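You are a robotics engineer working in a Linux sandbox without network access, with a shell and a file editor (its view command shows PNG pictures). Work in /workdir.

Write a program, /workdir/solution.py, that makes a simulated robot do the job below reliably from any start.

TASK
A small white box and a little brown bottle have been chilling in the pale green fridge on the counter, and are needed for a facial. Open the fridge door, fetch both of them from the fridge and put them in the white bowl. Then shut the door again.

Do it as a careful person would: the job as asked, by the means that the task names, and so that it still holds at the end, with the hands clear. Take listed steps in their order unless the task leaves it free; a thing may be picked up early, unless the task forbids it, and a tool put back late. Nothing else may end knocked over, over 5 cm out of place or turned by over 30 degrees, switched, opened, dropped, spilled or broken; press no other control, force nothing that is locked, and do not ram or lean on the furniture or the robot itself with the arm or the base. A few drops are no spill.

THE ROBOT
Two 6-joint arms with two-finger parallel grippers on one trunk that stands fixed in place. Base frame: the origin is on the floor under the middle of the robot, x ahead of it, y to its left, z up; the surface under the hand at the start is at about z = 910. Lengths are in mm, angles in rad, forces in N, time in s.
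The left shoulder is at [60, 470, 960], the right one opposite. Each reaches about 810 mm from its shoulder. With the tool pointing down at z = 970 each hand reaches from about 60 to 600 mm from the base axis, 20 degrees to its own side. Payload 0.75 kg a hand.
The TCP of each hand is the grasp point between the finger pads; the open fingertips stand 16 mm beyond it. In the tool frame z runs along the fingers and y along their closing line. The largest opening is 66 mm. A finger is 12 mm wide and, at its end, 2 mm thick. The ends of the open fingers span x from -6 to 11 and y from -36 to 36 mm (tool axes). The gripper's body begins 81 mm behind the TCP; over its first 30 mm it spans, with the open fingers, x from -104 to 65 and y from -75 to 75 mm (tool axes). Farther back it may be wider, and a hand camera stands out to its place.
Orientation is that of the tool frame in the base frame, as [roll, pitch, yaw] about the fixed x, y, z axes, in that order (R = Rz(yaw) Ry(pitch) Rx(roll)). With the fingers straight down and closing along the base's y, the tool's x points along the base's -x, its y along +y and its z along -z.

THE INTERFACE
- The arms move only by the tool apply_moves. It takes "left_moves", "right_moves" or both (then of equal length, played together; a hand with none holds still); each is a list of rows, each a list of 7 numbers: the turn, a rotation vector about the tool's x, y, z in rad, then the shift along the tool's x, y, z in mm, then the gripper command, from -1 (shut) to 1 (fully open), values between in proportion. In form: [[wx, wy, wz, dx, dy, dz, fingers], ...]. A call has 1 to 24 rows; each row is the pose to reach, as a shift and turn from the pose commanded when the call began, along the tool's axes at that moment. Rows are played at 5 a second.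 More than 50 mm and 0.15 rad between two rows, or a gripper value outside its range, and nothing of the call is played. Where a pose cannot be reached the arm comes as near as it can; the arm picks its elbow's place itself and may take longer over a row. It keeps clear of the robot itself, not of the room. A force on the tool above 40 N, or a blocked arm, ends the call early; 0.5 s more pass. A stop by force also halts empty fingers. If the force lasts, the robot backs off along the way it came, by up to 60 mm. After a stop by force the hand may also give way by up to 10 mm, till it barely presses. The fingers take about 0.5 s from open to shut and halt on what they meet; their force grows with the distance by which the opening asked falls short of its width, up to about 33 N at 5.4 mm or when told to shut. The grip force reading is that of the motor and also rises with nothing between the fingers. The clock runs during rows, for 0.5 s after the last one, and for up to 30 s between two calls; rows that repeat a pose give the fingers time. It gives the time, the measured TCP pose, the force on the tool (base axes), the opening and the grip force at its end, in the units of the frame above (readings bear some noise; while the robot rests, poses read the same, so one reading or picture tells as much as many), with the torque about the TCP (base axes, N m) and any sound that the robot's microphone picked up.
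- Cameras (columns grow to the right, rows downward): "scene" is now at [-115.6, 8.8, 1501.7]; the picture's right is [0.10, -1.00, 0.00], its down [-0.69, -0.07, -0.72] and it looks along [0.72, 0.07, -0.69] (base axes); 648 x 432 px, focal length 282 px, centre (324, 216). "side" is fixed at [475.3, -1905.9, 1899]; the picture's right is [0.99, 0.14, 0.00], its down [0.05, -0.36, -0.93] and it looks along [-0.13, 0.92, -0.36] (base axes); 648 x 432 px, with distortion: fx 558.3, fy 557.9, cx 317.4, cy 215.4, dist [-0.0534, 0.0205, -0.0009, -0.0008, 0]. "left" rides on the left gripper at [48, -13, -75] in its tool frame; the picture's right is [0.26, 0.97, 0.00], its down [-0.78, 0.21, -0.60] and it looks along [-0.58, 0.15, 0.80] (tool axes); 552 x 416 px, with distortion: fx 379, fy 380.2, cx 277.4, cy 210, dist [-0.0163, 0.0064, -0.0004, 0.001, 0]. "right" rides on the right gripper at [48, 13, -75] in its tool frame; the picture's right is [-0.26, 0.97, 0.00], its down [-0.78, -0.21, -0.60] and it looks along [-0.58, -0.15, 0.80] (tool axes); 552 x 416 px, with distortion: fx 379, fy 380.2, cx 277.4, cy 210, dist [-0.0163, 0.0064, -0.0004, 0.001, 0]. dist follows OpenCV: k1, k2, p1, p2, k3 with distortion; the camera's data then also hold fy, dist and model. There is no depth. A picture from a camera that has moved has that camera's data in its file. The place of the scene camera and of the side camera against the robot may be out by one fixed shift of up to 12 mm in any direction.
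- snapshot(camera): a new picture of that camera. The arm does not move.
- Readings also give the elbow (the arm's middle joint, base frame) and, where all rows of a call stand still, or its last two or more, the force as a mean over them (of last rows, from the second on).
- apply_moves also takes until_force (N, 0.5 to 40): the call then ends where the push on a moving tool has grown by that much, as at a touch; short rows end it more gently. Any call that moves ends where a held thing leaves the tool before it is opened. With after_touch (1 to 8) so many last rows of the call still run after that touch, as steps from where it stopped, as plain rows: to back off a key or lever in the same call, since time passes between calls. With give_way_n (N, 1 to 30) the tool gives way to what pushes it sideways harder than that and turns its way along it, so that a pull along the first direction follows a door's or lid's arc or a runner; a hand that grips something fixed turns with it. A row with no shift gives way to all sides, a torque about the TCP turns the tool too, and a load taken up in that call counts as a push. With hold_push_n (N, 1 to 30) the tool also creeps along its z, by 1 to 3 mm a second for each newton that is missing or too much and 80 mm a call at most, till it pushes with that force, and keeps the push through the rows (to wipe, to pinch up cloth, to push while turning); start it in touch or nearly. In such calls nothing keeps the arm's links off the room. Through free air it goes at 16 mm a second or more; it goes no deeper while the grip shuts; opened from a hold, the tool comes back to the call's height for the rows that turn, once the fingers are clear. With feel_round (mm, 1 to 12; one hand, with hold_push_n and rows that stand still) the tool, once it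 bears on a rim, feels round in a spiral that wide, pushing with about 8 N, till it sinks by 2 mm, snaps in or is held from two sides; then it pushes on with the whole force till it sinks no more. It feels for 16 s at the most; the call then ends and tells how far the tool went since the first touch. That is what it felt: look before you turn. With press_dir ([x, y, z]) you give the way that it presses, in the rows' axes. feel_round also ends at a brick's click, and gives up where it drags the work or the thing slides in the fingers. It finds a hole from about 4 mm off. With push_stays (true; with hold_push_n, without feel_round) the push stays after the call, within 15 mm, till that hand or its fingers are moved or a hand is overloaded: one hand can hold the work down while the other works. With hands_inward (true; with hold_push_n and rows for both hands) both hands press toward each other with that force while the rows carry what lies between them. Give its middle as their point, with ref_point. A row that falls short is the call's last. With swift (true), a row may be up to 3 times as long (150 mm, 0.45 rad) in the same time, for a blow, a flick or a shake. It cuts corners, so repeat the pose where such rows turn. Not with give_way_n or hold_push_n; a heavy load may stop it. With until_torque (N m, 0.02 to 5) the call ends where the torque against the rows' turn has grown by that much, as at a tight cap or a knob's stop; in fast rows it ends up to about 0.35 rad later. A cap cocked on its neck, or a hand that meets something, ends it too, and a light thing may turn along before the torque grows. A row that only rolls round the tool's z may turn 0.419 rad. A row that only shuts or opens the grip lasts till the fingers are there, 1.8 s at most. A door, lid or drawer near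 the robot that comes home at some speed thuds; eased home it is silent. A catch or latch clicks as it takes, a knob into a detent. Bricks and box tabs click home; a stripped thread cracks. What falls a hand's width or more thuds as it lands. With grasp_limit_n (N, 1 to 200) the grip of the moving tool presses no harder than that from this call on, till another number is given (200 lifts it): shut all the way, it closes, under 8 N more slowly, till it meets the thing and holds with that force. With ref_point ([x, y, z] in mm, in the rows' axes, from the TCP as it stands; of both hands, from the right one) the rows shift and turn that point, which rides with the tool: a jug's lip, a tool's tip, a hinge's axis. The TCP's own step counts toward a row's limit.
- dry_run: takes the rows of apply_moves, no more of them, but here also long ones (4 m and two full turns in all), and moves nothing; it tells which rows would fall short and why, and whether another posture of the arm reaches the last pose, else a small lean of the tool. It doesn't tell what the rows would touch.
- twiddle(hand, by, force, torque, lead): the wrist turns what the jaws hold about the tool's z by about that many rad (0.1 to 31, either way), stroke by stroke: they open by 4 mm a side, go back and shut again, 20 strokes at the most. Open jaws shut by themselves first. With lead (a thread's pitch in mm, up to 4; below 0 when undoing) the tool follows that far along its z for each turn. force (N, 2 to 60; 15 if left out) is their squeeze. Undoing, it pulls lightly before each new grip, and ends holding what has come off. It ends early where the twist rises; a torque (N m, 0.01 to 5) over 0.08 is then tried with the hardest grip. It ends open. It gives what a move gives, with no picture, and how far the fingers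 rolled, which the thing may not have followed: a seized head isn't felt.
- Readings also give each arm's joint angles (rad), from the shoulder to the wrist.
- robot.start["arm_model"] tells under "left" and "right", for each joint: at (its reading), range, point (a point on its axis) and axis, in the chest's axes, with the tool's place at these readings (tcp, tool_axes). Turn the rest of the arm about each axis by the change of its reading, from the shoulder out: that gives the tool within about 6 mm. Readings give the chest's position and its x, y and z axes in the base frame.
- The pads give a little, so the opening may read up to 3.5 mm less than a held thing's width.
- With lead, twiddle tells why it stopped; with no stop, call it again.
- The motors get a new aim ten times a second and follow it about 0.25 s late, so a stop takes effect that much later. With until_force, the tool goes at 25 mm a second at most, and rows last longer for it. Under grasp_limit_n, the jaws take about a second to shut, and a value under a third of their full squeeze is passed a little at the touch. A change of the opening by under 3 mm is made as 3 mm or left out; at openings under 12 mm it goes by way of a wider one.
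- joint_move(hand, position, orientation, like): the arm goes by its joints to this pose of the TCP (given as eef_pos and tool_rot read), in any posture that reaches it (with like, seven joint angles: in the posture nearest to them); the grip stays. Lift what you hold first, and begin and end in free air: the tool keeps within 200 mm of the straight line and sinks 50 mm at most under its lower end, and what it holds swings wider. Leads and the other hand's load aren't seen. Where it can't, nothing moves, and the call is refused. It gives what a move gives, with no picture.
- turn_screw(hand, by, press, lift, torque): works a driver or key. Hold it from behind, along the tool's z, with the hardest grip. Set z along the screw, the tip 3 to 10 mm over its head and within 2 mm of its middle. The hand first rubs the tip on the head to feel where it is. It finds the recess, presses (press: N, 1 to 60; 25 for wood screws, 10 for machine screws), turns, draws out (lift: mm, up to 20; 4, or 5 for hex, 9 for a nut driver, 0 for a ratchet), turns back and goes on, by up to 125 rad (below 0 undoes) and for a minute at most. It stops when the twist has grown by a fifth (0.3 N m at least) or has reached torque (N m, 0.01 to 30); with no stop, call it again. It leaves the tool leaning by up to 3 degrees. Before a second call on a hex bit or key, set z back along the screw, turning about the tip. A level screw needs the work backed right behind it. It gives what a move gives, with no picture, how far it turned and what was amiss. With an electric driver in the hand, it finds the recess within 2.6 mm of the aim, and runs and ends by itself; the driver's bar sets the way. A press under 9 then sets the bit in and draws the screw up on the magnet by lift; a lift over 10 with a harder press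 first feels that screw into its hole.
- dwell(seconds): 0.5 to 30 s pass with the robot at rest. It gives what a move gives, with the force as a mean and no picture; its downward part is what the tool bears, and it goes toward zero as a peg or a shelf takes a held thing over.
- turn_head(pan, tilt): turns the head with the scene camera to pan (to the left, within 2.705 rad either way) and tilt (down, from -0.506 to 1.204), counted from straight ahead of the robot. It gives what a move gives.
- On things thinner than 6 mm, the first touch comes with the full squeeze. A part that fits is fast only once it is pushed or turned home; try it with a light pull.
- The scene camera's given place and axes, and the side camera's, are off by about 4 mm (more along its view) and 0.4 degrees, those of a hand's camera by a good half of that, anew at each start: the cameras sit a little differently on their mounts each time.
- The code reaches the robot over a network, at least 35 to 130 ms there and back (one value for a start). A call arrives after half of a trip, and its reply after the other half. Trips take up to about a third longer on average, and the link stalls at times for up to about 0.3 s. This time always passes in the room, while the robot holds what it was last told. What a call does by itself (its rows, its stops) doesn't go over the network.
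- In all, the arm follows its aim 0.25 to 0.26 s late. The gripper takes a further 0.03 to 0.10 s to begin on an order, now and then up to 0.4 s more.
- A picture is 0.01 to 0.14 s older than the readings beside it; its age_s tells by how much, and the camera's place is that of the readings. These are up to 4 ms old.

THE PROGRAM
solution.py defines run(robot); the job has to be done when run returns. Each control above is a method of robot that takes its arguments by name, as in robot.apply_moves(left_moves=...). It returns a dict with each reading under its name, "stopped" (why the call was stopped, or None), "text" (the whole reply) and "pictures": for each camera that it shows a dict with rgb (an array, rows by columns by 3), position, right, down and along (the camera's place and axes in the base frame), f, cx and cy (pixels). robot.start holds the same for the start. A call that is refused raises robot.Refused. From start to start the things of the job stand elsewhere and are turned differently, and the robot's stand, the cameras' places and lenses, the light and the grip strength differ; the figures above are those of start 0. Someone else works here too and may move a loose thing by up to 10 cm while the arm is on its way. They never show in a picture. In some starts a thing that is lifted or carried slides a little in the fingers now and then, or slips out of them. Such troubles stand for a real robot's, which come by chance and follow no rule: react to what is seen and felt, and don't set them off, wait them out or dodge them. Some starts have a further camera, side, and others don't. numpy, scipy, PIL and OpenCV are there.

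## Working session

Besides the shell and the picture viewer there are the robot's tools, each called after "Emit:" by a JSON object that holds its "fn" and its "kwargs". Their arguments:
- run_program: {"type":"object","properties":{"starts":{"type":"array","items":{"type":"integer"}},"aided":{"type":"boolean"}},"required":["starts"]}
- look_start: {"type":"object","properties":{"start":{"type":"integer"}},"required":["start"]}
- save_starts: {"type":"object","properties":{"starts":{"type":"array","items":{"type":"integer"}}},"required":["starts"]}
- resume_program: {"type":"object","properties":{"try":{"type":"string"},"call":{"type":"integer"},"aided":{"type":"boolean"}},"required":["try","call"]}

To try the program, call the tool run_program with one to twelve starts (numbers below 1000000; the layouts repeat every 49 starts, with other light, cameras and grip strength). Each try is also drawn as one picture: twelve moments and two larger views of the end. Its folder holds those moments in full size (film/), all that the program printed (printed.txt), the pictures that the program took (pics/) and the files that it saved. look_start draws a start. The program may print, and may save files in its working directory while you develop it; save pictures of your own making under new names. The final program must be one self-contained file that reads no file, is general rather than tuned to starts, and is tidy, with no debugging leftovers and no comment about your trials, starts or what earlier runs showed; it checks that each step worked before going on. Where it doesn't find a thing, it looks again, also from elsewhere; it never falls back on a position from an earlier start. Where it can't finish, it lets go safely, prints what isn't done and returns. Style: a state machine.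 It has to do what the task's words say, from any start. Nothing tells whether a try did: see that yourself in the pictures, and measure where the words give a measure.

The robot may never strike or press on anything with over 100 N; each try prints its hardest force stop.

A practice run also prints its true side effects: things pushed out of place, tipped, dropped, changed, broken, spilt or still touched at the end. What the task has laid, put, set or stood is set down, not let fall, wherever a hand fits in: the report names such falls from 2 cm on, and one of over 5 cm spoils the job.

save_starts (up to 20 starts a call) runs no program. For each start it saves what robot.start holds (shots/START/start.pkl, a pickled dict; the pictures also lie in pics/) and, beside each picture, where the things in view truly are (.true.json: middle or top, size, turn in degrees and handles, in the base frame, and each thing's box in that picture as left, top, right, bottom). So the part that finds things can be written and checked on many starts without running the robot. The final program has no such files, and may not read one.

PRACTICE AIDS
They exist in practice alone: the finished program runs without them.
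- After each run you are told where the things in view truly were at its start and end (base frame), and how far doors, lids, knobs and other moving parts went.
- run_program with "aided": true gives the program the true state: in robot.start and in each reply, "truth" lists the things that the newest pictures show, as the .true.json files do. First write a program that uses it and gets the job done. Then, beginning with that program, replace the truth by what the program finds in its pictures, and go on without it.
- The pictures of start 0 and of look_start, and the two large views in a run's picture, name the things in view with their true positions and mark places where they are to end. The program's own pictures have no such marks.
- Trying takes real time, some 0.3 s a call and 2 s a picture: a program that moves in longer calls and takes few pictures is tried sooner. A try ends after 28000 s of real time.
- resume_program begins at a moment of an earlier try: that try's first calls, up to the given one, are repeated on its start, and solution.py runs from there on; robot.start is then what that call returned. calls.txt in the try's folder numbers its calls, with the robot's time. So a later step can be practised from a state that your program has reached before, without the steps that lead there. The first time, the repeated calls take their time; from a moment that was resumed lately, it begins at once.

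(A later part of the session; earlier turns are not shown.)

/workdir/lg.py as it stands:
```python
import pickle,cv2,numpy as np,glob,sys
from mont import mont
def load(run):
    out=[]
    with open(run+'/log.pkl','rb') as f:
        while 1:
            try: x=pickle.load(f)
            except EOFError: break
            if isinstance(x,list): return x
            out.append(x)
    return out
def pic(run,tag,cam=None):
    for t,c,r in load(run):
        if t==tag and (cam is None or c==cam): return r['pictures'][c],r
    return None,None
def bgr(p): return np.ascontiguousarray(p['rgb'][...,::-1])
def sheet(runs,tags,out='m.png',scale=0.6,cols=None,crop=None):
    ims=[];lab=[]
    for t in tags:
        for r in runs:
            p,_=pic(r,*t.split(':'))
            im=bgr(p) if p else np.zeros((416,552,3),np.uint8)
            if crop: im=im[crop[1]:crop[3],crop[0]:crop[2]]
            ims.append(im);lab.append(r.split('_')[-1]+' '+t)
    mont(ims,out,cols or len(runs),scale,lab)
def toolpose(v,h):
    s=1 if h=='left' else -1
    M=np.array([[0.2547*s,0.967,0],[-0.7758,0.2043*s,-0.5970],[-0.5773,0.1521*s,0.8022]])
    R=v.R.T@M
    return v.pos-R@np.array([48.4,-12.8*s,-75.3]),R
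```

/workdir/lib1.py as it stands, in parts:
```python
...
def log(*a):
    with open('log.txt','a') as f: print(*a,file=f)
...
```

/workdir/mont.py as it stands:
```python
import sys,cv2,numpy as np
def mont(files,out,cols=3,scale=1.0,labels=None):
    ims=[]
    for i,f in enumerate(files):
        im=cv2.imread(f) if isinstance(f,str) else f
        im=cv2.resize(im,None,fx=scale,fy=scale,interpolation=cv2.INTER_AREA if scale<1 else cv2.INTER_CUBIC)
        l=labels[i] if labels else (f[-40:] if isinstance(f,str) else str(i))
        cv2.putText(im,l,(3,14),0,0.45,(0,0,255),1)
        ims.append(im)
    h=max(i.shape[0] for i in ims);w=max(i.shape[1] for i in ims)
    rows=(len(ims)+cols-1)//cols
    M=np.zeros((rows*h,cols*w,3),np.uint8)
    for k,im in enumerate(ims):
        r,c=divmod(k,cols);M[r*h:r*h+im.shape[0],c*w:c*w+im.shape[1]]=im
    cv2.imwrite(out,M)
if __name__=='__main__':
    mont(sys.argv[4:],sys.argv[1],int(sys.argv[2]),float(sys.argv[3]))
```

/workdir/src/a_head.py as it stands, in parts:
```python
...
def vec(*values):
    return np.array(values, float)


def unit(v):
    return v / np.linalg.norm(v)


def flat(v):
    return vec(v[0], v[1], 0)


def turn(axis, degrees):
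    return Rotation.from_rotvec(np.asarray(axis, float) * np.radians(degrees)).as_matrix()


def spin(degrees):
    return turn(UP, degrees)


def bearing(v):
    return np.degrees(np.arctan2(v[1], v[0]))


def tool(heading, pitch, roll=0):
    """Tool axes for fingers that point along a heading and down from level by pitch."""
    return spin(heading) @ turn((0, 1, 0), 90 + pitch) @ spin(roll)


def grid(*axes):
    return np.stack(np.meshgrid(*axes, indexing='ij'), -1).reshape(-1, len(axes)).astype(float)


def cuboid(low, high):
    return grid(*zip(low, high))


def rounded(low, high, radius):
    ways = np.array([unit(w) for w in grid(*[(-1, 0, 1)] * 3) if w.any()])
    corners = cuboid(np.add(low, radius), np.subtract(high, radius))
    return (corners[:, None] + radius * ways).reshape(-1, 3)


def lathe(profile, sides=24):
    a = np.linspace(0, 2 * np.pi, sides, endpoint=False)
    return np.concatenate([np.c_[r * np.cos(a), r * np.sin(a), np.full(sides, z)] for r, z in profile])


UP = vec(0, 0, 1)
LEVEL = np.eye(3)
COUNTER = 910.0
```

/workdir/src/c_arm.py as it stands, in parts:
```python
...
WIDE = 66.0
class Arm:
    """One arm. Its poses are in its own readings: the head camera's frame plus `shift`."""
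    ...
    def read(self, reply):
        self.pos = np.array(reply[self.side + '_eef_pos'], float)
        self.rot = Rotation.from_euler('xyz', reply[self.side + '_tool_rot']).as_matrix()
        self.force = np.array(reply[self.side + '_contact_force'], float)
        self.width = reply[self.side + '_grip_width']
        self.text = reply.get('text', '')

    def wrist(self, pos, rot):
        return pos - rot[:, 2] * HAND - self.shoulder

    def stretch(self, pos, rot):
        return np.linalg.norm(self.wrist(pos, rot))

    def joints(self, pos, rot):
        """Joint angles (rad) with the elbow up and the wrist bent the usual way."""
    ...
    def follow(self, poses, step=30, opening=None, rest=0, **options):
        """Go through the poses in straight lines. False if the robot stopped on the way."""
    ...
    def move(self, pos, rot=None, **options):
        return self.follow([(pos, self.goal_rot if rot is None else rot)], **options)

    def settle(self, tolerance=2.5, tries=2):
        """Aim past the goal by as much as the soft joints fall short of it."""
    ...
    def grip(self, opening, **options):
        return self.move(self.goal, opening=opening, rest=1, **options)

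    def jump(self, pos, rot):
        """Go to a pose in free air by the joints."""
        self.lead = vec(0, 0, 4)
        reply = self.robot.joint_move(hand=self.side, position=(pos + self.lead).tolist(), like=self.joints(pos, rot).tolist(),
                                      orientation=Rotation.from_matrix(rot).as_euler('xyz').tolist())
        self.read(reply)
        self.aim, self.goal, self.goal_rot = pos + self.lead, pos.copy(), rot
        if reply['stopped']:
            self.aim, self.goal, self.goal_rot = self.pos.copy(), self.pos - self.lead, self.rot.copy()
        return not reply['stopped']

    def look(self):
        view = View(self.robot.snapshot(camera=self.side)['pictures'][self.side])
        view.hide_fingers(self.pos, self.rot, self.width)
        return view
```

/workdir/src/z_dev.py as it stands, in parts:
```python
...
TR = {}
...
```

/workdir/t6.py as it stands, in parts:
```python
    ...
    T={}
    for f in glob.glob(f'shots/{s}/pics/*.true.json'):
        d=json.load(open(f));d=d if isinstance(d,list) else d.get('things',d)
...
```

```bash
cd /workdir; cat > src/b_vision.py <<'EOF'
class Pose:
    def __init__(self, pos, rot=LEVEL):
        self.pos, self.rot = np.array(pos, float), rot

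    def at(self, points):
        return self.pos + np.asarray(points, float) @ self.rot.T

    def local(self, points):
        return (np.asarray(points, float) - self.pos) @ self.rot

    def moved(self, by):
        return Pose(self.pos + by, self.rot)

    @property
    def yaw(self):
        return bearing(self.rot[:, 0])

    @property
    def lean(self):
        return np.degrees(np.arccos(np.clip(self.rot[2, 2], -1, 1)))


# ---------------------------------------------------------------- what the things look like
# A model is a list of convex parts, each with the colour map in which it stands out.

HINGE = vec(-170, -132, 0)
BAR = vec(-28, 242, 155)
DOOR_SWEEP = 268.5
FRIDGE_FLOOR = 48.0
SHUT_FRIDGE = [('mint', rounded((-170, -135, 15), (140, 135, 310), 10))]
CABINET = [('mint', rounded((-140, -135, 15), (140, 135, 310), 10)),
           ('shade', cuboid((-140, -110, FRIDGE_FLOOR), (-139, 110, 285)))]
DOOR = [('mint', rounded((0, -3, 15), (26, 267, 310), 10))]
HANDLE = [('steel', lathe([(2, -55), (4, -53), (4.9, -50), (4.9, 50), (4, 53), (2, 55)], 16)),
          ('mint', DOOR[0][1] - BAR)]

BOWL_RADIUS, BOWL_HEIGHT, BOWL_FLOOR = 70.0, 56.0, 7.0
BOWL = [('pale', lathe([(70, 56), (70, 54), (63, 30), (52, 12), (42, 1)], 36))]

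ARCH = np.linspace(0, np.pi, 13)
LABEL = np.r_[np.c_[np.full(13, -16), 12.5 * np.cos(ARCH), 70.5 + 12.5 * np.sin(ARCH)], [(-16, -12.5, 36.5), (-16, 12.5, 36.5)]]
BOX = [('blue', LABEL), ('white', cuboid((-16, -17.5, 0), (16, 17.5, 105)))]
BOTTLE = [('amber', lathe([(14.5, 45), (14.5, 49), (13.3, 54), (10.8, 57.7), (8, 59.5)])),
          ('gold', lathe([(8.4, 59.5), (8.4, 74)])),
          ('black', lathe([(5.2, 74.5), (5.2, 90), (3, 93)]))]


def door_pose(fridge, angle):
    return Pose(fridge.at(HINGE), fridge.rot @ spin(angle))


# ---------------------------------------------------------------- vision

class View:
    """A picture with its camera, and colour maps that hardly depend on brightness and colour cast."""

    def __init__(self, picture):
        self.pos = np.array(picture['position'], float)
        u, _, vt = np.linalg.svd(np.array([picture['right'], picture['down'], picture['along']], float))
        self.axes = u @ vt
        self.focal = vec(picture['f'], picture.get('fy') or picture['f'])
        self.centre = vec(picture['cx'], picture['cy'])
        self.dist = np.zeros(5) if picture.get('dist') is None else np.array(picture['dist'], float)
        rgb = np.asarray(picture['rgb'], np.float32)
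        self.hidden = np.zeros(rgb.shape[:2], np.uint8)
        r, g, b = np.moveaxis(np.log(cv2.GaussianBlur(rgb, (0, 0), 0.6) + 12), -1, 0)
        light = (r + g + b) / 3
        bright = light >= np.percentile(light, 60)
        light, cool, red = (m - np.median(m[bright]) for m in (light, b - r, r - g))
        green = -red - 0.25 * cool
        self.light = light
        self.maps = {'mint': np.clip(green, -0.06, 0.1) * 10 + np.clip(cool, -0.3, 0.15) * 2,
                     'shade': np.clip(-light, -0.1, 0.8) * 2.5,
                     'steel': -np.clip(green, -0.1, 0.1) * 7 - np.clip(cool, -0.5, 0.15) * 1.5 + np.clip(-light - 0.15, 0, 0.6),
                     'pale': np.clip(cool, -0.4, 0.3) * 4,
                     'blue': np.clip(cool, 0, 0.6) * 2.2,
                     'amber': np.clip(red, 0, 0.6) * 1.6 + np.clip(-light, 0, 1.2) * 0.4,
                     'gold': np.clip(-cool - 1.6 * red, 0, 0.6) * 2,
                     'black': np.clip(-light - np.clip(-cool, 0, 2), 0, 1.6) * 1.2,
                     'white': light * 2.5 + np.clip(red, -0.1, 0.06) * 8}

    def project(self, points):
        q = (np.asarray(points, float) - self.pos) @ self.axes.T
        n = q[..., :2] / np.maximum(q[..., 2:], 5)
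        r2 = np.minimum((n ** 2).sum(-1, keepdims=True), 2)
        return n * (1 + r2 * (self.dist[0] + r2 * self.dist[1])) * self.focal + self.centre - 0.5

    def ray(self, pixel):
        n = (np.asarray(pixel, float) + 0.5 - self.centre) / self.focal
        n = n / (1 + (n @ n) * (self.dist[0] + (n @ n) * self.dist[1]))
        return unit(np.append(n, 1) @ self.axes)

    def hide(self, points, margin=3):
        hull = cv2.convexHull(np.clip(self.project(points), -5000, 5000).astype(np.int32))
        cv2.fillConvexPoly(self.hidden, hull, 1)
        cv2.polylines(self.hidden, [hull], True, 1, 2 * margin + 1)

    def hide_fingers(self, pos, rot, width):
        sections = ((17, (-6, 8), (0, 3)), (-32, (-29, 31), (0, 22)), (-50, (-25, 25), (0, 28)))
        for side in (-1, 1):
            self.hide(Pose(pos, rot).at([(x, side * (width / 2 + y), z) for z, xs, ys in sections for x in xs for y in ys]))

    def hide_robot(self):
        """The arms are the only large black things near the work."""
        dark = cv2.morphologyEx((self.maps['black'] > 0.6).astype(np.uint8), cv2.MORPH_OPEN, np.ones((5, 5), np.uint8))
        self.hidden |= cv2.dilate(dark, np.ones((9, 9), np.uint8))


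def sample(image, pixels, outside=0):
    uv = np.asarray(pixels, np.float32)
    return cv2.remap(image, uv[..., 0], uv[..., 1], cv2.INTER_LINEAR, borderMode=cv2.BORDER_CONSTANT, borderValue=outside)


def outline(view, part, pose, spacing=3.0):
    """Points of a convex part along its outline in the picture, with the outline's outward normals."""
    uv = view.project(pose.at(part)).astype(np.float32)
    i = cv2.convexHull(uv, returnPoints=False)[:, 0]
    j = np.roll(i, -1)
    edge = uv[j] - uv[i]
    length = np.linalg.norm(edge, axis=1) + 1e-9
    ends = np.r_[0, np.cumsum(length)]
    n = int(np.clip(ends[-1] / spacing, 12, 1000 / spacing))
    along = (np.arange(n) + 0.5) * ends[-1] / n
    k = np.searchsorted(ends, along) - 1
    f = ((along - ends[k]) / length[k])[:, None]
    return part[i[k]] * (1 - f) + part[j[k]] * f, np.c_[edge[k, 1], -edge[k, 0]] / length[k, None]


def search(view, model, spots, turns=(LEVEL,), gap=2.5, spacing=8.0):
    """The pose among these whose outlines have the most contrast, and that contrast."""
    best, score = None, -np.inf
    maps = {name: np.where(view.hidden > 0, np.nan, cv2.GaussianBlur(view.maps[name], (0, 0), gap / 2)).astype(np.float32)
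            for name, _ in model}
    for rot in turns:
        for some in np.array_split(spots, 1 + len(spots) // 800):
            total = 0
            for name, part in model:
                points, normals = outline(view, part, Pose(some.mean(0), rot), spacing)
                uv = view.project(some[:, None] + points @ rot.T)
                step = sample(maps[name], uv - gap * normals, np.nan) - sample(maps[name], uv + gap * normals, np.nan)
                seen = np.isfinite(step)
                total = total + np.where(seen, np.clip(step, -0.4, 0.7), 0).sum(1) / (0.6 * seen.sum(1) + 0.4 * len(points)) / len(model)
            if total.max() > score:
                best, score = Pose(some[total.argmax()], rot), total.max()
    return best, score


def edges(view, model, pose, reach):
    """For points on the model's outlines: normal, nearest edge in the picture, its strength, and whether it is in view."""
    found = []
    offsets = np.arange(-reach - 1.5, reach + 1.6, 0.5)
    for name, part in model:
        points, normals = outline(view, part, pose)
        uv = view.project(pose.at(points))
        lines = uv[:, None] + offsets[:, None] * normals[:, None]
        covered = sample(view.hidden, lines, 1)
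        slope = -5 * gaussian_filter1d(sample(view.maps[name], lines), 1.6, axis=1, order=1, mode='nearest')
        slope[cv2.dilate(covered, np.ones((1, 7), np.uint8)) > 0] = 0
        k = np.clip((slope * np.exp(-0.5 * (offsets / reach) ** 2)).argmax(1), 1, len(offsets) - 2)
        a, b, c = (slope[np.arange(len(k)), k + d] for d in (-1, 0, 1))
        peak = offsets[k] + 0.5 * np.clip(0.5 * (a - c) / np.minimum(a - 2 * b + c, -1e-6), -1, 1)
        seen = covered[:, len(offsets) // 2] == 0
        found.append((points, normals, uv + peak[:, None] * normals, np.clip(b / 0.35, 0, 1) * seen, seen))
    return [np.concatenate(column) for column in zip(*found)]


def fit(view, model, guess, slack, twist, reaches=(9, 6, 4, 3, 2.5)):
    """Pull the model's outlines onto the picture's edges. Gives the pose and the share of the outline that agrees.

    slack (mm) and twist (degrees) tell how far the pose may plausibly be from the guess, along and about x, y and z.
    """
    spread = np.r_[slack, np.radians(twist)]
    change = np.zeros(6)

    def changed(x):
        return Pose(guess.pos + x[:3], Rotation.from_rotvec(x[3:]).as_matrix() @ guess.rot)

    def misses(x):
        return ((view.project(changed(x).at(points)) - targets) * normals).sum(1)

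    for reach in reaches:
        points, normals, targets, strength, seen = edges(view, model, changed(change), reach)
        for _ in range(3):
            miss = misses(change)
            slopes = np.stack([(misses(change + step) - miss) / step.sum() for step in np.diag([0.1] * 3 + [1e-3] * 3)], 1)
            weight = strength / (1 + (miss / max(0.8, reach / 3)) ** 2) / max(1.5, reach / 3) ** 2
            change = change - np.linalg.solve(slopes.T @ (weight[:, None] * slopes) + np.diag(spread ** -2),
                                              slopes.T @ (weight * miss) + change / spread ** 2)
    agrees = (strength > 0.4) & (abs(misses(change)) < 1.5)
    return changed(change), agrees.sum() / max(seen.sum(), 0.5 * len(seen))


def span(half, step):
    return np.arange(-half, half + 0.01, step)


def find_shut_fridge(view):
    spots = grid(np.arange(460, 900, 8), np.arange(-340, 260, 6), [COUNTER])
    rough, _ = search(view, SHUT_FRIDGE, spots, gap=3)
    near = rough.pos + grid(span(16, 4), span(12, 3), [0])
    rough, score = search(view, SHUT_FRIDGE, near, [spin(a) for a in span(20, 4)])
    return (*fit(view, SHUT_FRIDGE, rough, (12, 12, 2), (0.3, 0.3, 3), (6, 4, 3, 2.5)), score)


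def find_bowl(view, around=vec(420, 230, COUNTER), reach=300):
    rough, score = search(view, BOWL, flat(around) + grid(span(reach, 6), span(reach, 6), [COUNTER]), spacing=4)
    return (*fit(view, BOWL, rough, (12, 12, 0.5), (0.1, 0.1, 0.1), (4, 3, 2.5)), score)


EOF
cat > tv.py <<'EOF'
exec(open('src/a_head.py').read()+open('src/b_vision.py').read())
import pickle,glob,json,time,sys
from mont import mont
from lg import load,bgr
np.set_printoptions(precision=1,suppress=True,linewidth=220)
def truth(s):
    T={}
    for f in glob.glob(f'shots/{s}/pics/*.true.json'):
        d=json.load(open(f));d=d if isinstance(d,list) else d.get('things',d)
        for x in d: T[x['name']]=x
    return T
def draw(im,v,model,pose,reach=2.5):
    P,N,T,W,S=edges(v,model,pose,reach);uv=v.project(pose.at(P));r=((uv-T)*N).sum(1)
    for u,w,s,e in zip(uv,W,S,r):
        if s: cv2.circle(im,(int(round(u[0])),int(round(u[1]))),0 if im.shape[1]>600 else 1,(0,170,0) if w>0.4 and abs(e)<1.5 else (0,0,255),-1)
    return im
EOF
cat > t8.py <<'EOF'
from tv import *
for s in range(49):
    d=pickle.load(open(f'shots/{s}/start.pkl','rb'));T=truth(s);v=View(d['pictures']['scene']);v.hide_robot();t0=time.time()
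    F=vec(*T['skincare fridge door']['pivot'][:2],910)-HINGE;B=vec(*T['manicure soak bowl']['centre'][:2],910)
    f,q,sc=find_shut_fridge(v);b,qb,sb=find_bowl(v)
    print(s,f.pos-F,round(f.yaw,1),'q%.2f s%.2f'%(q,sc),'| bowl',b.pos-B,'rel',((b.pos-B)-(f.pos-F))[:2],'q%.2f s%.2f'%(qb,sb),round(time.time()-t0,1))
EOF
python3 t8.py
```

```text
0 [11.8  5.5 -0.8] 0.2 q0.98 s0.58 | bowl [13.8  8.3  0.1] rel [1.9 2.7] q1.00 s0.70 0.1
1 [-0.2 16.5  0.7] 0.0 q0.96 s0.58 | bowl [ 2.9 22.6  0. ] rel [3.1 6.1] q1.00 s0.57 0.1
2 [11.2  8.9 -4.9] 0.1 q0.96 s0.59 | bowl [10.   8.5  0. ] rel [-1.2 -0.5] q1.00 s0.69 0.1
3 [-8.7 -2.9  1. ] 0.2 q0.54 s0.30 | bowl [-7.9 -1.6  0.1] rel [0.8 1.3] q1.00 s0.69 0.1
4 [ 5. -5.  1.] -0.2 q0.99 s0.62 | bowl [ 7.9 -0.8  0.1] rel [2.9 4.3] q1.00 s0.68 0.1
5 [-5.9 -4.3 -5.7] 0.1 q1.00 s0.58 | bowl [-5.9 -3.6  0.1] rel [0.  0.6] q1.00 s0.67 0.1
6 [-0.4  6.8 -4.7] 0.5 q0.79 s0.57 | bowl [-1.9  3.4 -0. ] rel [-1.5 -3.4] q1.00 s0.70 0.1
7 [ 9.1 10.3  0.6] 0.7 q1.00 s0.58 | bowl [11.3 12.2  0.1] rel [2.3 1.9] q1.00 s0.69 0.1
8 [  8.2 -10.3  -2.6] -0.2 q0.98 s0.63 | bowl [12.2 -9.2 -0. ] rel [4.1 1.1] q0.93 s0.59 0.1
9 [-7.2  0.9 -3.8] -0.0 q0.98 s0.62 | bowl [-6.7 -1.  -0. ] rel [ 0.5 -1.9] q0.98 s0.70 0.1
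10 [15.  -0.9  0.8] 0.3 q0.95 s0.65 | bowl [15.9  0.3  0.1] rel [1.  1.3] q1.00 s0.70 0.1
11 [11.  -0.1 -1.1] -0.0 q1.00 s0.66 | bowl [13.4  1.8  0. ] rel [2.3 1.9] q0.96 s0.63 0.1
12 [1.  5.6 0.4] 0.6 q0.58 s0.34 | bowl [3.4 6.8 0. ] rel [2.4 1.2] q0.98 s0.70 0.1
13 [  4.6 -15.2   4.8] 0.2 q0.92 s0.41 | bowl [11.2 -9.8  0.1] rel [6.7 5.4] q0.96 s0.70 0.1
14 [ 1.5  1.2 -0.4] -0.0 q0.57 s0.34 | bowl [4.9 1.9 0. ] rel [3.4 0.7] q0.98 s0.70 0.1
15 [-1.4 -5.5 -2.5] -0.0 q0.99 s0.60 | bowl [-0.1 -4.1  0.1] rel [1.3 1.4] q1.00 s0.70 0.1
16 [-9.8  3.2 -2.6] -0.5 q1.00 s0.54 | bowl [-3.8  6.7  0. ] rel [6.1 3.5] q0.96 s0.63 0.1
17 [-8.8 15.  -2.7] 0.7 q0.88 s0.57 | bowl [-7.3 13.5  0. ] rel [ 1.5 -1.5] q0.98 s0.70 0.1
18 [ 2.9 -9.5 -2. ] -0.6 q0.98 s0.54 | bowl [ 6.4 -5.4  0. ] rel [3.5 4. ] q1.00 s0.70 0.1
19 [10.3 10.5 -2.1] 0.3 q1.00 s0.61 | bowl [10.3  9.5  0. ] rel [ 0. -1.] q1.00 s0.70 0.1
20 [-10.4  -2.1  -2. ] -0.2 q0.99 s0.59 | bowl [-6.6 -1.1  0. ] rel [3.9 1. ] q0.96 s0.70 0.1
21 [ 2.9 -5.8 -2.9] -0.0 q1.00 s0.69 | bowl [ 2.5 -5.6  0. ] rel [-0.4  0.2] q0.85 s0.65 0.1
22 [ 9.6  6.4 -5.3] 0.5 q0.96 s0.56 | bowl [ 7.   3.5 -0. ] rel [-2.7 -3. ] q1.00 s0.70 0.1
23 [8.8 0.8 0.1] -0.1 q1.00 s0.56 | bowl [12.4  4.1  0.1] rel [3.6 3.2] q1.00 s0.67 0.1
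24 [7.5 0.4 3.7] -0.2 q0.98 s0.59 | bowl [14.   4.5  0.1] rel [6.5 4.1] q0.95 s0.70 0.1
25 [ 5.7 -6.2 -1.8] -0.5 q0.99 s0.60 | bowl [ 7.4 -5.5  0. ] rel [1.7 0.8] q1.00 s0.66 0.1
26 [6.7 7.9 0.4] 0.1 q0.96 s0.62 | bowl [8.6 9.4 0. ] rel [2.  1.6] q0.97 s0.61 0.1
27 [-0.7 10.1  0.1] 0.2 q0.46 s0.27 | bowl [0.  9.9 0.1] rel [ 0.8 -0.2] q1.00 s0.70 0.1
28 [  2.5 -11.8  -2.5] -0.0 q1.00 s0.62 | bowl [  3.6 -10.5   0. ] rel [1.1 1.4] q0.98 s0.70 0.1
29 [ -8.6 -12.   -0.8] -0.1 q1.00 s0.61 | bowl [-6.5 -8.9  0.1] rel [2.1 3. ] q1.00 s0.70 0.1
30 [ 1.2 10.2 -3.1] -0.3 q1.00 s0.53 | bowl [ 3.7 12.6  0.1] rel [2.5 2.4] q1.00 s0.70 0.1
31 [ 3.  -1.9 -3.7] -0.1 q0.93 s0.49 | bowl [ 0.2 -1.9  0. ] rel [-2.8 -0.1] q1.00 s0.66 0.1
32 [-2.8 -1.9 -5.1] 0.0 q0.98 s0.52 | bowl [-3.4 -1.3  0.1] rel [-0.7  0.6] q1.00 s0.70 0.1
33 [-0.1 -0.8 -3.6] -0.2 q0.80 s0.46 | bowl [ 4.6 -0.1  0. ] rel [4.7 0.7] q1.00 s0.70 0.1
34 [-0.6 12.1 -2. ] 0.5 q0.97 s0.60 | bowl [-0.9 11.1  0.1] rel [-0.3 -1. ] q0.97 s0.70 0.1
35 [-7.3 -1.   0.1] -0.1 q0.95 s0.56 | bowl [-3.3  2.8  0.1] rel [4.  3.8] q0.96 s0.65 0.1
36 [-7.5 12.6 -0.6] 0.1 q1.00 s0.66 | bowl [-8.1 13.3  0. ] rel [-0.6  0.8] q1.00 s0.64 0.1
37 [  7.  -11.6   1.2] 0.6 q0.96 s0.53 | bowl [  5.7 -11.8   0. ] rel [-1.2 -0.1] q0.98 s0.70 0.1
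38 [ 0.7 -8.2 -2.7] 0.0 q0.84 s0.51 | bowl [  1. -10.  -0.] rel [ 0.3 -1.8] q0.91 s0.62 0.1
39 [ 3.1  9.9 -2.1] 0.3 q0.99 s0.56 | bowl [2.  8.7 0. ] rel [-1.1 -1.2] q0.98 s0.65 0.1
40 [ -5.7 -11.9  -2.5] -0.1 q0.98 s0.64 | bowl [ -4.7 -11.8   0. ] rel [0.9 0.1] q0.98 s0.61 0.1
41 [10.4  7.1  1.8] 0.6 q0.97 s0.49 | bowl [12.5  7.8  0.1] rel [2.1 0.8] q1.00 s0.70 0.1
42 [-8.3 -1.  -0.4] 0.4 q0.52 s0.30 | bowl [-7.6 -2.9  0. ] rel [ 0.7 -1.9] q1.00 s0.70 0.1
43 [ 2.2  6.5 -2.1] 0.2 q0.99 s0.55 | bowl [4.1 7.3 0.1] rel [1.9 0.8] q1.00 s0.70 0.1
44 [-3.3 -0.5 -2.2] -0.1 q1.00 s0.60 | bowl [-2.4  0.5  0. ] rel [0.9 1. ] q1.00 s0.70 0.1
45 [16.3 -3.   0.6] 0.6 q1.00 s0.61 | bowl [18.7 -2.7  0.1] rel [2.4 0.4] q0.95 s0.70 0.1
46 [ 220.1 -296.2    0. ] -11.6 q0.21 s0.12 | bowl [-12.6  -1.4   0. ] rel [-232.8  294.8] q0.97 s0.63 0.1
47 [ 9.1  0.9 -2.3] -0.1 q1.00 s0.66 | bowl [10.5  2.2  0. ] rel [1.4 1.3] q0.96 s0.70 0.1
48 [ 1.5  3.4 -2.9] -0.2 q0.79 s0.58 | bowl [2.7 1.2 0. ] rel [ 1.1 -2.2] q1.00 s0.67 0.1
```

```bash
cd /workdir; python3 - <<'EOF'
s=open('src/b_vision.py').read()
s=s.replace("(12, 12, 2), (0.3, 0.3, 3)","(12, 12, 1), (0.3, 0.3, 3)")
s+='''def spots_about(view, point, reach, step, depth):
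    """Places round a point: close together across the line of sight, farther apart along it."""
    ahead = unit(point - view.pos)
    across = unit(np.cross(UP, ahead))
    return grid(span(depth, 10), span(reach, step), span(reach, step)) @ np.array([ahead, across, np.cross(ahead, across)])


def find_handle(view, guess, reach):
    ahead = unit(flat(guess.pos - view.pos))
    spots = guess.pos + grid(span(24, 8), span(reach, 2), span(25, 5)) @ np.array([ahead, np.cross(UP, ahead), UP])
    rough, score = search(view, HANDLE, spots, [turn(ahead, a) @ guess.rot for a in span(9, 3)], gap=4)
    return (*fit(view, HANDLE, rough, (10, 10, 10), (3, 3, 3)), score)


def find_near(view, model, guess, reach, twist):
    """Find a small thing in a hand camera's picture, within reach of where it is expected."""
    middle = guess.at(np.concatenate([part for _, part in model]).mean(0))
    step = np.linalg.norm(middle - view.pos) / 75
    spots = guess.pos + spots_about(view, middle, reach, step, 10 * (reach // 15))
    rough, score = search(view, model, spots, [guess.rot], gap=5)
    return (*fit(view, model, rough, (10, 10, 10), twist), score)


'''
open('src/b_vision.py','w').write(s)
EOF
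cat > src/d_job.py <<'EOF'
# ---------------------------------------------------------------- room for the hand

def hand_points(opening):
    """Points on the outside of a hand, in tool axes."""
    half = opening / 2
    fingers = [(x * a, y * (half + b), z) for x in (-1, 1) for y in (-1, 1)
               for a, b, z in ((6, 2, 16), (14, 9, 0), (21, 16, -16), (28, 22, -32), (25, 28, -60))]
    return np.concatenate([fingers, grid((-20, 20), span(75, 15), (-81, -96, -111)), cuboid((40, -30, -88), (65, 30, -68)),
                           cuboid((-104, -22, -90), (-50, 22, -81)), cuboid((-111, -22, -116), (-75, 22, -96)),
                           lathe([(35, -130), (35, -165), (35, -200)], 8)])


def gap_to_block(points, low, high):
    beyond = np.maximum(np.subtract(low, points), np.subtract(points, high))
    return (np.linalg.norm(np.maximum(beyond, 0), axis=1) + np.minimum(beyond.max(1), 0)).min()


def gap_to_column(points, foot, radius, height):
    beyond = np.c_[np.linalg.norm((points - foot)[:, :2], axis=1) - radius, points[:, 2] - foot[2] - height]
    return (np.linalg.norm(np.maximum(beyond, 0), axis=1) + np.minimum(beyond.max(1), 0)).min()


FRIDGE_BLOCKS = [((-140, 110, 0), (140, 135, 310)), ((-140, -135, 0), (140, -110, 310)), ((-140, -135, 0), (140, 135, FRIDGE_FLOOR)),
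                 ((-140, -135, 285), (140, 135, 310)), ((-130, -110, 186), (140, 110, 194)), ((110, -135, 0), (140, 135, 310))]


# ---------------------------------------------------------------- the job

class Item:
    def __init__(self, name, model, radius, height, grip_height, squeeze, opening, widths, twist):
        self.name, self.model, self.radius, self.height = name, model, radius, height
        self.grip_height, self.squeeze, self.opening, self.widths, self.twist = grip_height, squeeze, opening, widths, twist
        self.pose = None
        self.done = False


DOOR_OPEN = 95.0
GRIP_ON_BAR = vec(0, 0, -15)


class Job:
    def __init__(self, robot):
        self.robot = robot
        self.left, self.right = Arm(robot, 'left'), Arm(robot, 'right')
        self.items = [Item('bottle', BOTTLE, 15, 93, 67, 15, 46, (5, 32), (4, 4, 0.1)),
                      Item('box', BOX, 24, 105, 86, 8, WIDE, (26, 51), (4, 4, 10))]
        self.fridge = self.bowl = None
        self.angle = 0.0

    def overview(self):
        view = View(self.robot.snapshot(camera='scene')['pictures']['scene'])
        view.hide_robot()
        return view

    def park(self, arm):
        arm.move(vec(260, 450 * arm.sign, 1200), tool(0, 75), step=45, opening=WIDE)

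    def survey(self):
        self.park(self.left)
        self.park(self.right)
        self.robot.turn_head(pan=0.12, tilt=0.7)
        view = self.overview()
        self.fridge, q, s = find_shut_fridge(view)
        self.bowl, qb, sb = find_bowl(view)
        log('fridge', self.fridge.pos, self.fridge.yaw, q, s, 'bowl', self.bowl.pos, qb, sb)
        self.fridge = Pose(flat(self.fridge.pos) + UP * COUNTER, spin(self.fridge.yaw))
        return 'open_door'

    def handle(self, angle):
        door = door_pose(self.fridge, angle)
        return Pose(door.at(BAR), door.rot)

    def door_grip(self, arm, angle):
        """The hand's pose on the handle at this angle of the door."""
        pos = self.handle(angle).at(GRIP_ON_BAR) + arm.shift
        if arm is self.left:
            return pos, tool(self.fridge.yaw - 8 + 0.7 * angle, 15)
        shut = self.handle(0).at(GRIP_ON_BAR)
        for heading, pitch in ((20, 20), (25, 15), (30, 12), (35, 8), (40, 5)):
            if arm.stretch(shut, tool(heading, pitch)) < 575:
                break
        return pos, tool(heading + (85 - heading) * angle / DOOR_OPEN, pitch + (38 - pitch) * min(1, angle / 40))

    def take_handle(self, arm):
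        pos, rot = self.door_grip(arm, self.angle)
        arm.follow([(pos - rot[:, 2] * 150 + vec(0, 60 * arm.sign, 60), rot), (pos - rot[:, 2] * 115, rot)], step=45, opening=WIDE, rest=1)
        arm.settle()
        for reach, back, opening in ((50, 60, WIDE), (20, 25, 46), (12, 2, 32)):
            handle = self.handle(self.angle)
            seen, q, s = find_handle(arm.look(), handle.moved(arm.shift), reach)
            log('handle', seen.pos - handle.pos, 'q%.2f s%.2f' % (q, s))
            if q > 0.45:
                arm.shift = seen.pos - handle.pos
            pos, rot = self.door_grip(arm, self.angle)
            arm.move(pos - rot[:, 2] * back, step=20, opening=opening, rest=1)
            arm.settle()
        arm.look()
        arm.grip(0, grasp_limit_n=200)
        return 5 < arm.width < 16

    def leave_handle(self, arm):
        arm.grip(40)
        arm.move(arm.goal - arm.goal_rot[:, 2] * 70, step=25)

    def waist_way(self, arm):
        """The way the hand goes when the waist turns to the left: the arm is a soft spring along it."""
        return unit(np.cross(UP, arm.wrist(arm.pos, arm.rot)))

    def unlatch(self, arm):
        out = -self.handle(self.angle).rot[:, 0]
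        start = arm.pos.copy()
        if arm is self.right:
            pos, rot = self.door_grip(arm, self.angle)
            side = self.waist_way(arm)
            for k in range(1, 9):
                arm.move(pos + side * 6.5 * k + out * (4 + 1.2 * k), rot)
                log('   advance', (arm.pos - start) @ out, 'T', -arm.force @ side)
                if (arm.pos - start) @ out > 11:
                    break
            for more, part in ((4, 0.6), (6, 0.3), (8, 0)):
                pos, rot = self.door_grip(arm, self.angle + more)
                arm.move(pos + side * 6.5 * k * part, rot, step=8)
                log('   advance', (arm.pos - start) @ out, 'T', -arm.force @ side)
                self.overview()
        else:
            for more in (2, 4, 6, 8):
                arm.move(*self.door_grip(arm, self.angle + more), step=5)
                log('   advance', (arm.pos - start) @ out, 'F', -arm.force @ out)
            self.overview()
        self.angle += 8

    def swing(self, arm, angle, step=25):
        while abs(angle - self.angle) > 0.1:
            end = self.angle + np.clip(angle - self.angle, -24, 24)
            if not arm.follow([self.door_grip(arm, a) for a in np.linspace(self.angle, end, 7)[1:]], step=step):
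                return False
            self.angle = end
            along = self.handle(end).rot[:, 1]
            arm.shift = arm.shift + 0.7 * along * ((arm.pos - arm.goal) @ along)
        return True

    def open_door(self):
        if self.right.stretch(*self.door_grip(self.right, 0)) > 580:
            self.take_handle(self.left)
            self.unlatch(self.left)
            self.swing(self.left, 28)
            self.leave_handle(self.left)
            self.park(self.left)
            self.overview()
            self.take_handle(self.right)
        else:
            self.take_handle(self.right)
            self.unlatch(self.right)
        self.swing(self.right, DOOR_OPEN)
        self.right.grip(26)
        return 'pick'

    def room(self, pos, rot, opening, item):
        """How far the left hand at this pose stays from everything but the item."""
        points = Pose(pos, rot).at(hand_points(opening))
        local = self.fridge.local(points)
        gaps = [gap_to_block(local, *block) for block in FRIDGE_BLOCKS]
        gaps += [gap_to_block(door_pose(self.fridge, self.angle).local(points), (0, 0, 0), (26, 267, 310)),
                 points[:, 2].min() - COUNTER, gap_to_column(points, self.bowl.pos, BOWL_RADIUS, BOWL_HEIGHT)]
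        gaps += [gap_to_column(points, o.pose.pos, o.radius, o.height) for o in self.items if o is not item and o.pose]
        return min(gaps)

    def plan_grip(self, item):
        arm, pos = self.left, item.pose.at(UP * item.grip_height)

        def merit(angles):
            rot = tool(*angles, 180)
            bend = arm.joints(pos + arm.shift, rot)[5]
            low = item.grip_height + BOWL_FLOOR + (hand_points(0) @ rot.T)[:, 2].min()
            margins = (self.room(pos, rot, item.opening, item), (600 - arm.stretch(pos + arm.shift, rot)) * 0.6, (bend - 0.3) * 60)
            return min(*margins, 16) + 0.4 * min(low, 22) - 0.05 * abs(angles[0] - item.pose.yaw)

        best = max(grid(np.arange(-50, 21, 5), np.arange(5, 36, 2.5)), key=merit)
        log('plan', item.name, best, merit(best), self.room(pos, tool(*best, 180), item.opening, item), arm.stretch(pos + arm.shift, tool(*best, 180)))
        return best

    def pick(self):
        view = self.overview()
        if not self.items[0].done:
            self.left.jump(vec(280, 280, 1200), tool(-10, 30, 180))
            view = self.overview()
        item = self.item = next(i for i in self.items if not i.done)
        d = self.fridge.pos - (vec(*TR['door']['pivot'][:2], COUNTER) - HINGE)
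        for o in self.items:
            if not o.done:
                o.pose = Pose(vec(*TR[o.name]['centre'][:2], COUNTER + FRIDGE_FLOOR) + d)
        arm = self.left
        self.heading, self.pitch = self.plan_grip(item)
        rot = tool(self.heading, self.pitch, 180)
        pos = item.pose.at(UP * item.grip_height) + arm.shift
        arm.follow([(pos - rot[:, 2] * 130 + UP * 30, rot), (pos - rot[:, 2] * 100, rot)], step=45, opening=WIDE, rest=1)
        arm.settle()
        guess = item.pose.moved(arm.shift)
        for reach, back, opening in ((45, 55, WIDE), (15, 25, item.opening), (10, 0, item.opening)):
            seen, q, s = find_near(arm.look(), item.model, guess, reach, item.twist)
            log('item', seen.pos - item.pose.pos, Rotation.from_matrix(seen.rot).as_rotvec() * 57.3, 'q%.2f s%.2f' % (q, s))
            if q > 0.4:
                guess = seen
            pos = guess.at(UP * item.grip_height)
            arm.move(pos - rot[:, 2] * back, step=20, opening=opening, rest=1)
            arm.settle()
        arm.shift = pos - item.pose.at(UP * item.grip_height)
        arm.look()
        arm.grip(0, grasp_limit_n=item.squeeze)
        arm.look()
        away = -unit(flat(rot[:, 2]))
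        arm.follow([(pos + UP * 16 + away * 3, rot), (pos + UP * 20 + away * 55, rot), (pos + UP * 60 + away * 100, rot)], step=15)
        arm.look()
        return 'place'

    def place(self):
        arm, item = self.left, self.item
        self.bowl, q, s = find_bowl(self.overview(), self.bowl.pos, 130)
        heading = bearing(self.bowl.pos - arm.shoulder) + 25
        rot = tool(heading, self.pitch, 180)
        ahead = spin(heading)[:, 0]
        spot = ahead * (21 if item is self.items[0] else -17) + UP * (BOWL_FLOOR + item.grip_height)
        guess = self.bowl.moved(arm.shift)
        arm.follow([(flat(arm.goal) + UP * (guess.pos + spot + UP * 115)[2], arm.goal_rot), (guess.pos + spot - ahead * 70 + UP * 115, rot)], step=35, rest=1)
        arm.settle()
        for reach, back, up in ((45, 30, 75), (15, 0, 30), (15, 0, -2)):
            seen, q, s = find_near(arm.look(), BOWL, guess, reach, (2, 2, 0.1))
            log('bowl', seen.pos - self.bowl.pos, Rotation.from_matrix(seen.rot).as_rotvec() * 57.3, 'q%.2f s%.2f' % (q, s))
            if q > 0.5:
                guess = Pose(seen.at(UP * 56) - UP * 56)
            arm.move(guess.pos + spot - ahead * back + UP * up, step=15, rest=1)
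            arm.settle()
        arm.look()
        self.overview()
        arm.grip(arm.width + 18)
        arm.look()
        arm.move(arm.goal - rot[:, 2] * 45 + UP * 25, step=15)
        arm.move(arm.goal - rot[:, 2] * 25 + UP * 30, opening=WIDE, rest=1)
        arm.look()
        arm.move(arm.goal + UP * 70 - ahead * 30)
        item.pose = Pose(self.bowl.pos + flat(spot) + UP * BOWL_FLOOR)
        item.done = True
        return 'shut_door' if all(i.done for i in self.items) else 'pick'

    def shut_door(self):
        self.left.move(vec(250, 400, 1220), tool(10, 30, 180), step=45)
        self.overview()
        arm = self.right
        arm.grip(0)
        self.swing(arm, 45)
        self.overview()
        end = next(a for a in range(0, 40) if arm.stretch(*self.door_grip(arm, a)) < 590)
        self.swing(arm, end + 8)
        self.overview()
        self.swing(arm, end, step=4)
        self.overview()
        self.leave_handle(arm)
        self.overview()
        self.park(arm)
        self.overview()
        return None


def run(robot):
    job = Job(robot)
    state = 'survey'
    while state:
        state = getattr(job, state)()
EOF
cat > mk.sh <<'EOF'
cat src/a_head.py src/b_vision.py src/c_arm.py src/d_job.py src/z_dev.py > solution.py
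EOF
sh mk.sh; cat > t9.py <<'EOF'
exec(open('solution.py').read())
import pickle
log=print
class R: pass
r=R();r.start=pickle.load(open('shots/0/start.pkl','rb'))
for piv,b in [((450,-182),(364,211)),((450,-282),(345,131)),((450,-82),(385,372)),((500,-232),(376,141)),((500,-182),(378,132)),((500,-132),(384,222)),((500,-82),(412,376)),((550,-132),(404,213)),((550,-82),(479,250))]:
    j=Job(r);j.fridge=Pose(vec(*piv,910)-HINGE);j.bowl=Pose(vec(*b,910));j.angle=95
    j.items[0].pose=Pose(j.fridge.at((-120,45,48)));j.items[1].pose=Pose(j.fridge.at((-120,-20,48)))
    print(piv,round(j.right.stretch(*j.door_grip(j.right,0))));j.plan_grip(j.items[0]);j.items[0].pose=Pose(j.bowl.at((20,0,7)));j.plan_grip(j.items[1])
EOF
python3 t9.py
```

```text
(450, -182) 526
plan bottle [-15.  30.] 15.242190913837703 7.1921909138377025 535.3837834807506
plan box [-15.  20.] 22.423796579219015 14.743962031573119 575.7290409359872
(450, -282) 440
plan bottle [-30.  30.] 8.401942293460468 1.1019422934604677 591.4871753172587
plan box [-50.  20.] 0.5741959909581293 -3.352063784696071 609.2283752497553
(450, -82) 566
plan bottle [-15.  30.] 15.242190913837703 7.1921909138377025 458.9134453639856
plan box [-5. 20.] 24.140697014193407 15.779475873382081 516.3109409831633
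(500, -232) 503
plan bottle [-20.  30.] 11.3790401679281 3.579040167928099 592.658456940469
plan box [-45.   17.5] 7.150721634114525 4.057904232625333 595.0022474227138
(500, -182) 545
plan bottle [-15.  30.] 15.242190913837703 7.1921909138377025 562.4993062568229
plan box [-25.   17.5] 18.871240388503125 13.719170300760306 576.527855579469
(500, -132) 570
plan bottle [-15.  30.] 15.242190913837703 7.1921909138377025 525.2507466917561
plan box [-10.  20.] 22.86870544008015 14.75748429926881 570.4241832715635
(500, -82) 575
plan bottle [-15.  30.] 15.242190913837703 7.1921909138377025 490.276681335231
plan box [-5. 20.] 24.140697014193407 15.779475873382081 542.5446079776872
(550, -132) 567
plan bottle [-15.  30.] 15.242190913837703 7.1921909138377025 557.367043182041
plan box [-20.   17.5] 20.025566220584643 15.673339794912863 575.6275064452636
(550, -82) 599
plan bottle [-15.  30.] 15.242190913837703 7.1921909138377025 524.5387480313838
plan box [-5. 20.] 24.140697014193407 15.779475873382081 571.9548194677662
```

Emit:
{"fn": "run_program", "kwargs": {"starts": [0,15,8,46], "aided": true}}

```text
start 0: the program ran to its end; ended at 140 s after 143 calls; force stops 1, the hardest at 40 N; side effects: none; picture: runs/014_start0/film.png
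truly, at the start (base frame, mm): skincare fridge door middle [463.0, -49.0, 1070.0], turned to 0.0 degrees (shut 0.0, open 115.0); manicure soak bowl middle [364.0, 211.0, 938.0], turned 3.0 degrees; coconut oil bottle middle [430.0, 510.0, 979.0], turned -90.0 degrees; cooling globe middle [400.0, 410.0, 972.0], turned 90.0 degrees; almond oil bottle middle [430.0, 610.0, 979.0], turned -90.0 degrees; cooling globe middle [520.0, 410.0, 972.0], turned 90.0 degrees; teal wax pot middle [400.0, 730.0, 954.0], turned 90.0 degrees; skincare fridge power switch middle [530.0, -189.0, 960.0], turned to -10.0 degrees (shut -10.0, open 10.0); jade roller stone middle [550.0, 295.0, 921.0], turned to 1.6 degrees (shut 0.0, open 360.0); massage oil warmer power switch middle [626.0, 555.0, 945.0], turned to -10.0 degrees (shut -10.0, open 10.0); skincare fridge middle [620.0, -50.0, 1065.0], turned -90.0 degrees; jade roller middle [550.0, 233.0, 918.0], turned 180.0 degrees; massage oil warmer middle [680.0, 550.0, 965.0], turned -90.0 degrees
truly, at the end (base frame, mm): skincare fridge door middle [482.0, -56.0, 1070.0], turned to 0.0 degrees (shut 0.0, open 115.0); lavender oil bottle middle [516.0, -12.0, 1005.0], turned 94.0 degrees; manicure soak bowl middle [364.0, 211.0, 938.0], turned 3.0 degrees; eye gel box middle [347.0, 205.0, 956.0], turned 66.0 degrees; cooling globe middle [400.0, 410.0, 972.0], turned 90.0 degrees; coconut oil bottle middle [430.0, 510.0, 979.0], turned -90.0 degrees; almond oil bottle middle [430.0, 610.0, 979.0], turned -90.0 degrees; cooling globe middle [520.0, 410.0, 972.0], turned 90.0 degrees; jade roller stone middle [550.0, 295.0, 921.0], turned to 1.6 degrees (shut 0.0, open 360.0); skincare fridge power switch middle [545.0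, -198.0, 960.0], turned to -10.0 degrees (shut -10.0, open 10.0); teal wax pot middle [400.0, 730.0, 954.0], turned 90.0 degrees
truly, parts that move: skincare fridge door turns from 0 (shut) to 115 (open) degrees: 0 at the start, 0 to 79.5 on the way, 0 at the end; skincare fridge power switch turns from -10 (shut) to 10 (open) degrees: -10 at the start, -10 to -10 on the way, -10 at the end; jade roller stone turns from 0 (shut) to 360 (open) degrees: 1.6 at the start, 1.6 to 1.6 on the way, 1.6 at the end; massage oil warmer power switch turns from -10 (shut) to 10 (open) degrees: -10 at the start, -10 to -10 on the way, -10 at the end

start 15: the program ran to its end; ended at 118 s after 121 calls; force stops 0; side effects: none; picture: runs/014_start15/film.png
truly, at the start (base frame, mm): skincare fridge door middle [513.0, -49.0, 1070.0], turned to 0.0 degrees (shut 0.0, open 115.0); manicure soak bowl middle [378.0, 132.0, 938.0], turned 133.0 degrees; coconut oil bottle middle [480.0, 510.0, 979.0], turned -90.0 degrees; cooling globe middle [450.0, 410.0, 972.0], turned 90.0 degrees; almond oil bottle middle [480.0, 610.0, 979.0], turned -90.0 degrees; cooling globe middle [570.0, 410.0, 972.0], turned 90.0 degrees; teal wax pot middle [450.0, 730.0, 954.0], turned 90.0 degrees; skincare fridge power switch middle [580.0, -189.0, 960.0], turned to -10.0 degrees (shut -10.0, open 10.0); jade roller stone middle [600.0, 295.0, 921.0], turned to 1.6 degrees (shut 0.0, open 360.0); skincare fridge middle [670.0, -50.0, 1065.0], turned -90.0 degrees; massage oil warmer power switch middle [676.0, 555.0, 945.0], turned to -10.0 degrees (shut -10.0, open 10.0)
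truly, at the end (base frame, mm): skincare fridge door middle [496.0, -39.0, 1070.0], turned to 7.6 degrees (shut 0.0, open 115.0); lavender oil bottle middle [514.0, 85.0, 924.0], turned 5.0 degrees; manicure soak bowl middle [378.0, 132.0, 938.0], turned 133.0 degrees; eye gel box middle [381.0, 129.0, 966.0], turned 51.0 degrees; cooling globe middle [450.0, 410.0, 972.0], turned 90.0 degrees; coconut oil bottle middle [480.0, 510.0, 979.0], turned -90.0 degrees; almond oil bottle middle [480.0, 610.0, 979.0], turned -90.0 degrees; cooling globe middle [570.0, 410.0, 972.0], turned 90.0 degrees
truly, parts that move: skincare fridge door turns from 0 (shut) to 115 (open) degrees: 0 at the start, 0 to 95.1 on the way, 7.6 at the end; skincare fridge power switch turns from -10 (shut) to 10 (open) degrees: -10 at the start, -10 to -10 on the way, -10 at the end; jade roller stone turns from 0 (shut) to 360 (open) degrees: 1.6 at the start, 1.6 to 1.6 on the way, 1.6 at the end; massage oil warmer power switch turns from -10 (shut) to 10 (open) degrees: -10 at the start, -10 to -10 on the way, -10 at the end

start 8: the program ran to its end; ended at 137 s after 131 calls; force stops 0; side effects: none; picture: runs/014_start8/film.png
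truly, at the start (base frame, mm): skincare fridge door middle [563.0, 51.0, 1070.0], turned to 0.0 degrees (shut 0.0, open 115.0); manicure soak bowl middle [520.0, 339.0, 938.0], turned 76.0 degrees; cooling globe middle [500.0, 510.0, 972.0], turned 90.0 degrees
truly, at the end (base frame, mm): skincare fridge door middle [545.0, 52.0, 1070.0], turned to 7.6 degrees (shut 0.0, open 115.0); lavender oil bottle middle [550.0, 341.0, 960.0], turned 115.0 degrees; manicure soak bowl middle [520.0, 339.0, 938.0], turned 76.0 degrees; eye gel box middle [517.0, 331.0, 966.0], turned 94.0 degrees; cooling globe middle [500.0, 510.0, 972.0], turned 90.0 degrees; coconut oil bottle middle [530.0, 610.0, 979.0], turned -90.0 degrees
truly, parts that move: skincare fridge door turns from 0 (shut) to 115 (open) degrees: 0 at the start, 0 to 90.7 on the way, 7.6 at the end; jade roller stone turns from 0 (shut) to 360 (open) degrees: 1.6 at the start, 1.6 to 1.6 on the way, 1.6 at the end; massage oil warmer power switch turns from -10 (shut) to 10 (open) degrees: -10 at the start, -10 to -10 on the way, -10 at the end

start 46: the program ran to its end; ended at 127 s after 127 calls; force stops 3, the hardest at 40 N; side effects: mini fridge was pushed out of place; picture: runs/014_start46/film.png
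truly, at the start (base frame, mm): skincare fridge door middle [463.0, -49.0, 1070.0], turned to 0.0 degrees (shut 0.0, open 115.0); manicure soak bowl middle [429.0, 246.0, 938.0], turned -179.0 degrees; skincare fridge power switch middle [530.0, -189.0, 960.0], turned to -10.0 degrees (shut -10.0, open 10.0); skincare fridge middle [620.0, -50.0, 1065.0], turned -90.0 degrees; jade roller middle [550.0, 233.0, 918.0], turned 180.0 degrees; cooling globe middle [400.0, 410.0, 972.0], turned 90.0 degrees; jade roller stone middle [550.0, 295.0, 921.0], turned to 1.6 degrees (shut 0.0, open 360.0)
truly, at the end (base frame, mm): skincare fridge door middle [446.0, -151.0, 1070.0], turned to 0.0 degrees (shut 0.0, open 115.0); manicure soak bowl middle [415.0, 253.0, 938.0], turned -176.0 degrees; cooling globe middle [400.0, 410.0, 972.0], turned 90.0 degrees; coconut oil bottle middle [430.0, 510.0, 979.0], turned -90.0 degrees; almond oil bottle middle [430.0, 610.0, 979.0], turned -90.0 degrees; cooling globe middle [520.0, 410.0, 972.0], turned 90.0 degrees; skincare fridge power switch middle [554.0, -262.0, 960.0], turned to -10.0 degrees (shut -10.0, open 10.0); jade roller stone middle [550.0, 295.0, 921.0], turned to 1.6 degrees (shut 0.0, open 360.0)
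truly, parts that move: skincare fridge door turns from 0 (shut) to 115 (open) degrees: 0 at the start, 0 to 67.3 on the way, 0 at the end; skincare fridge power switch turns from -10 (shut) to 10 (open) degrees: -10 at the start, -10 to -10 on the way, -10 at the end; jade roller stone turns from 0 (shut) to 360 (open) degrees: 1.6 at the start, 1.6 to 1.6 on the way, 1.6 at the end; massage oil warmer power switch turns from -10 (shut) to 10 (open) degrees: -10 at the start, -10 to -10 on the way, -10 at the end
```

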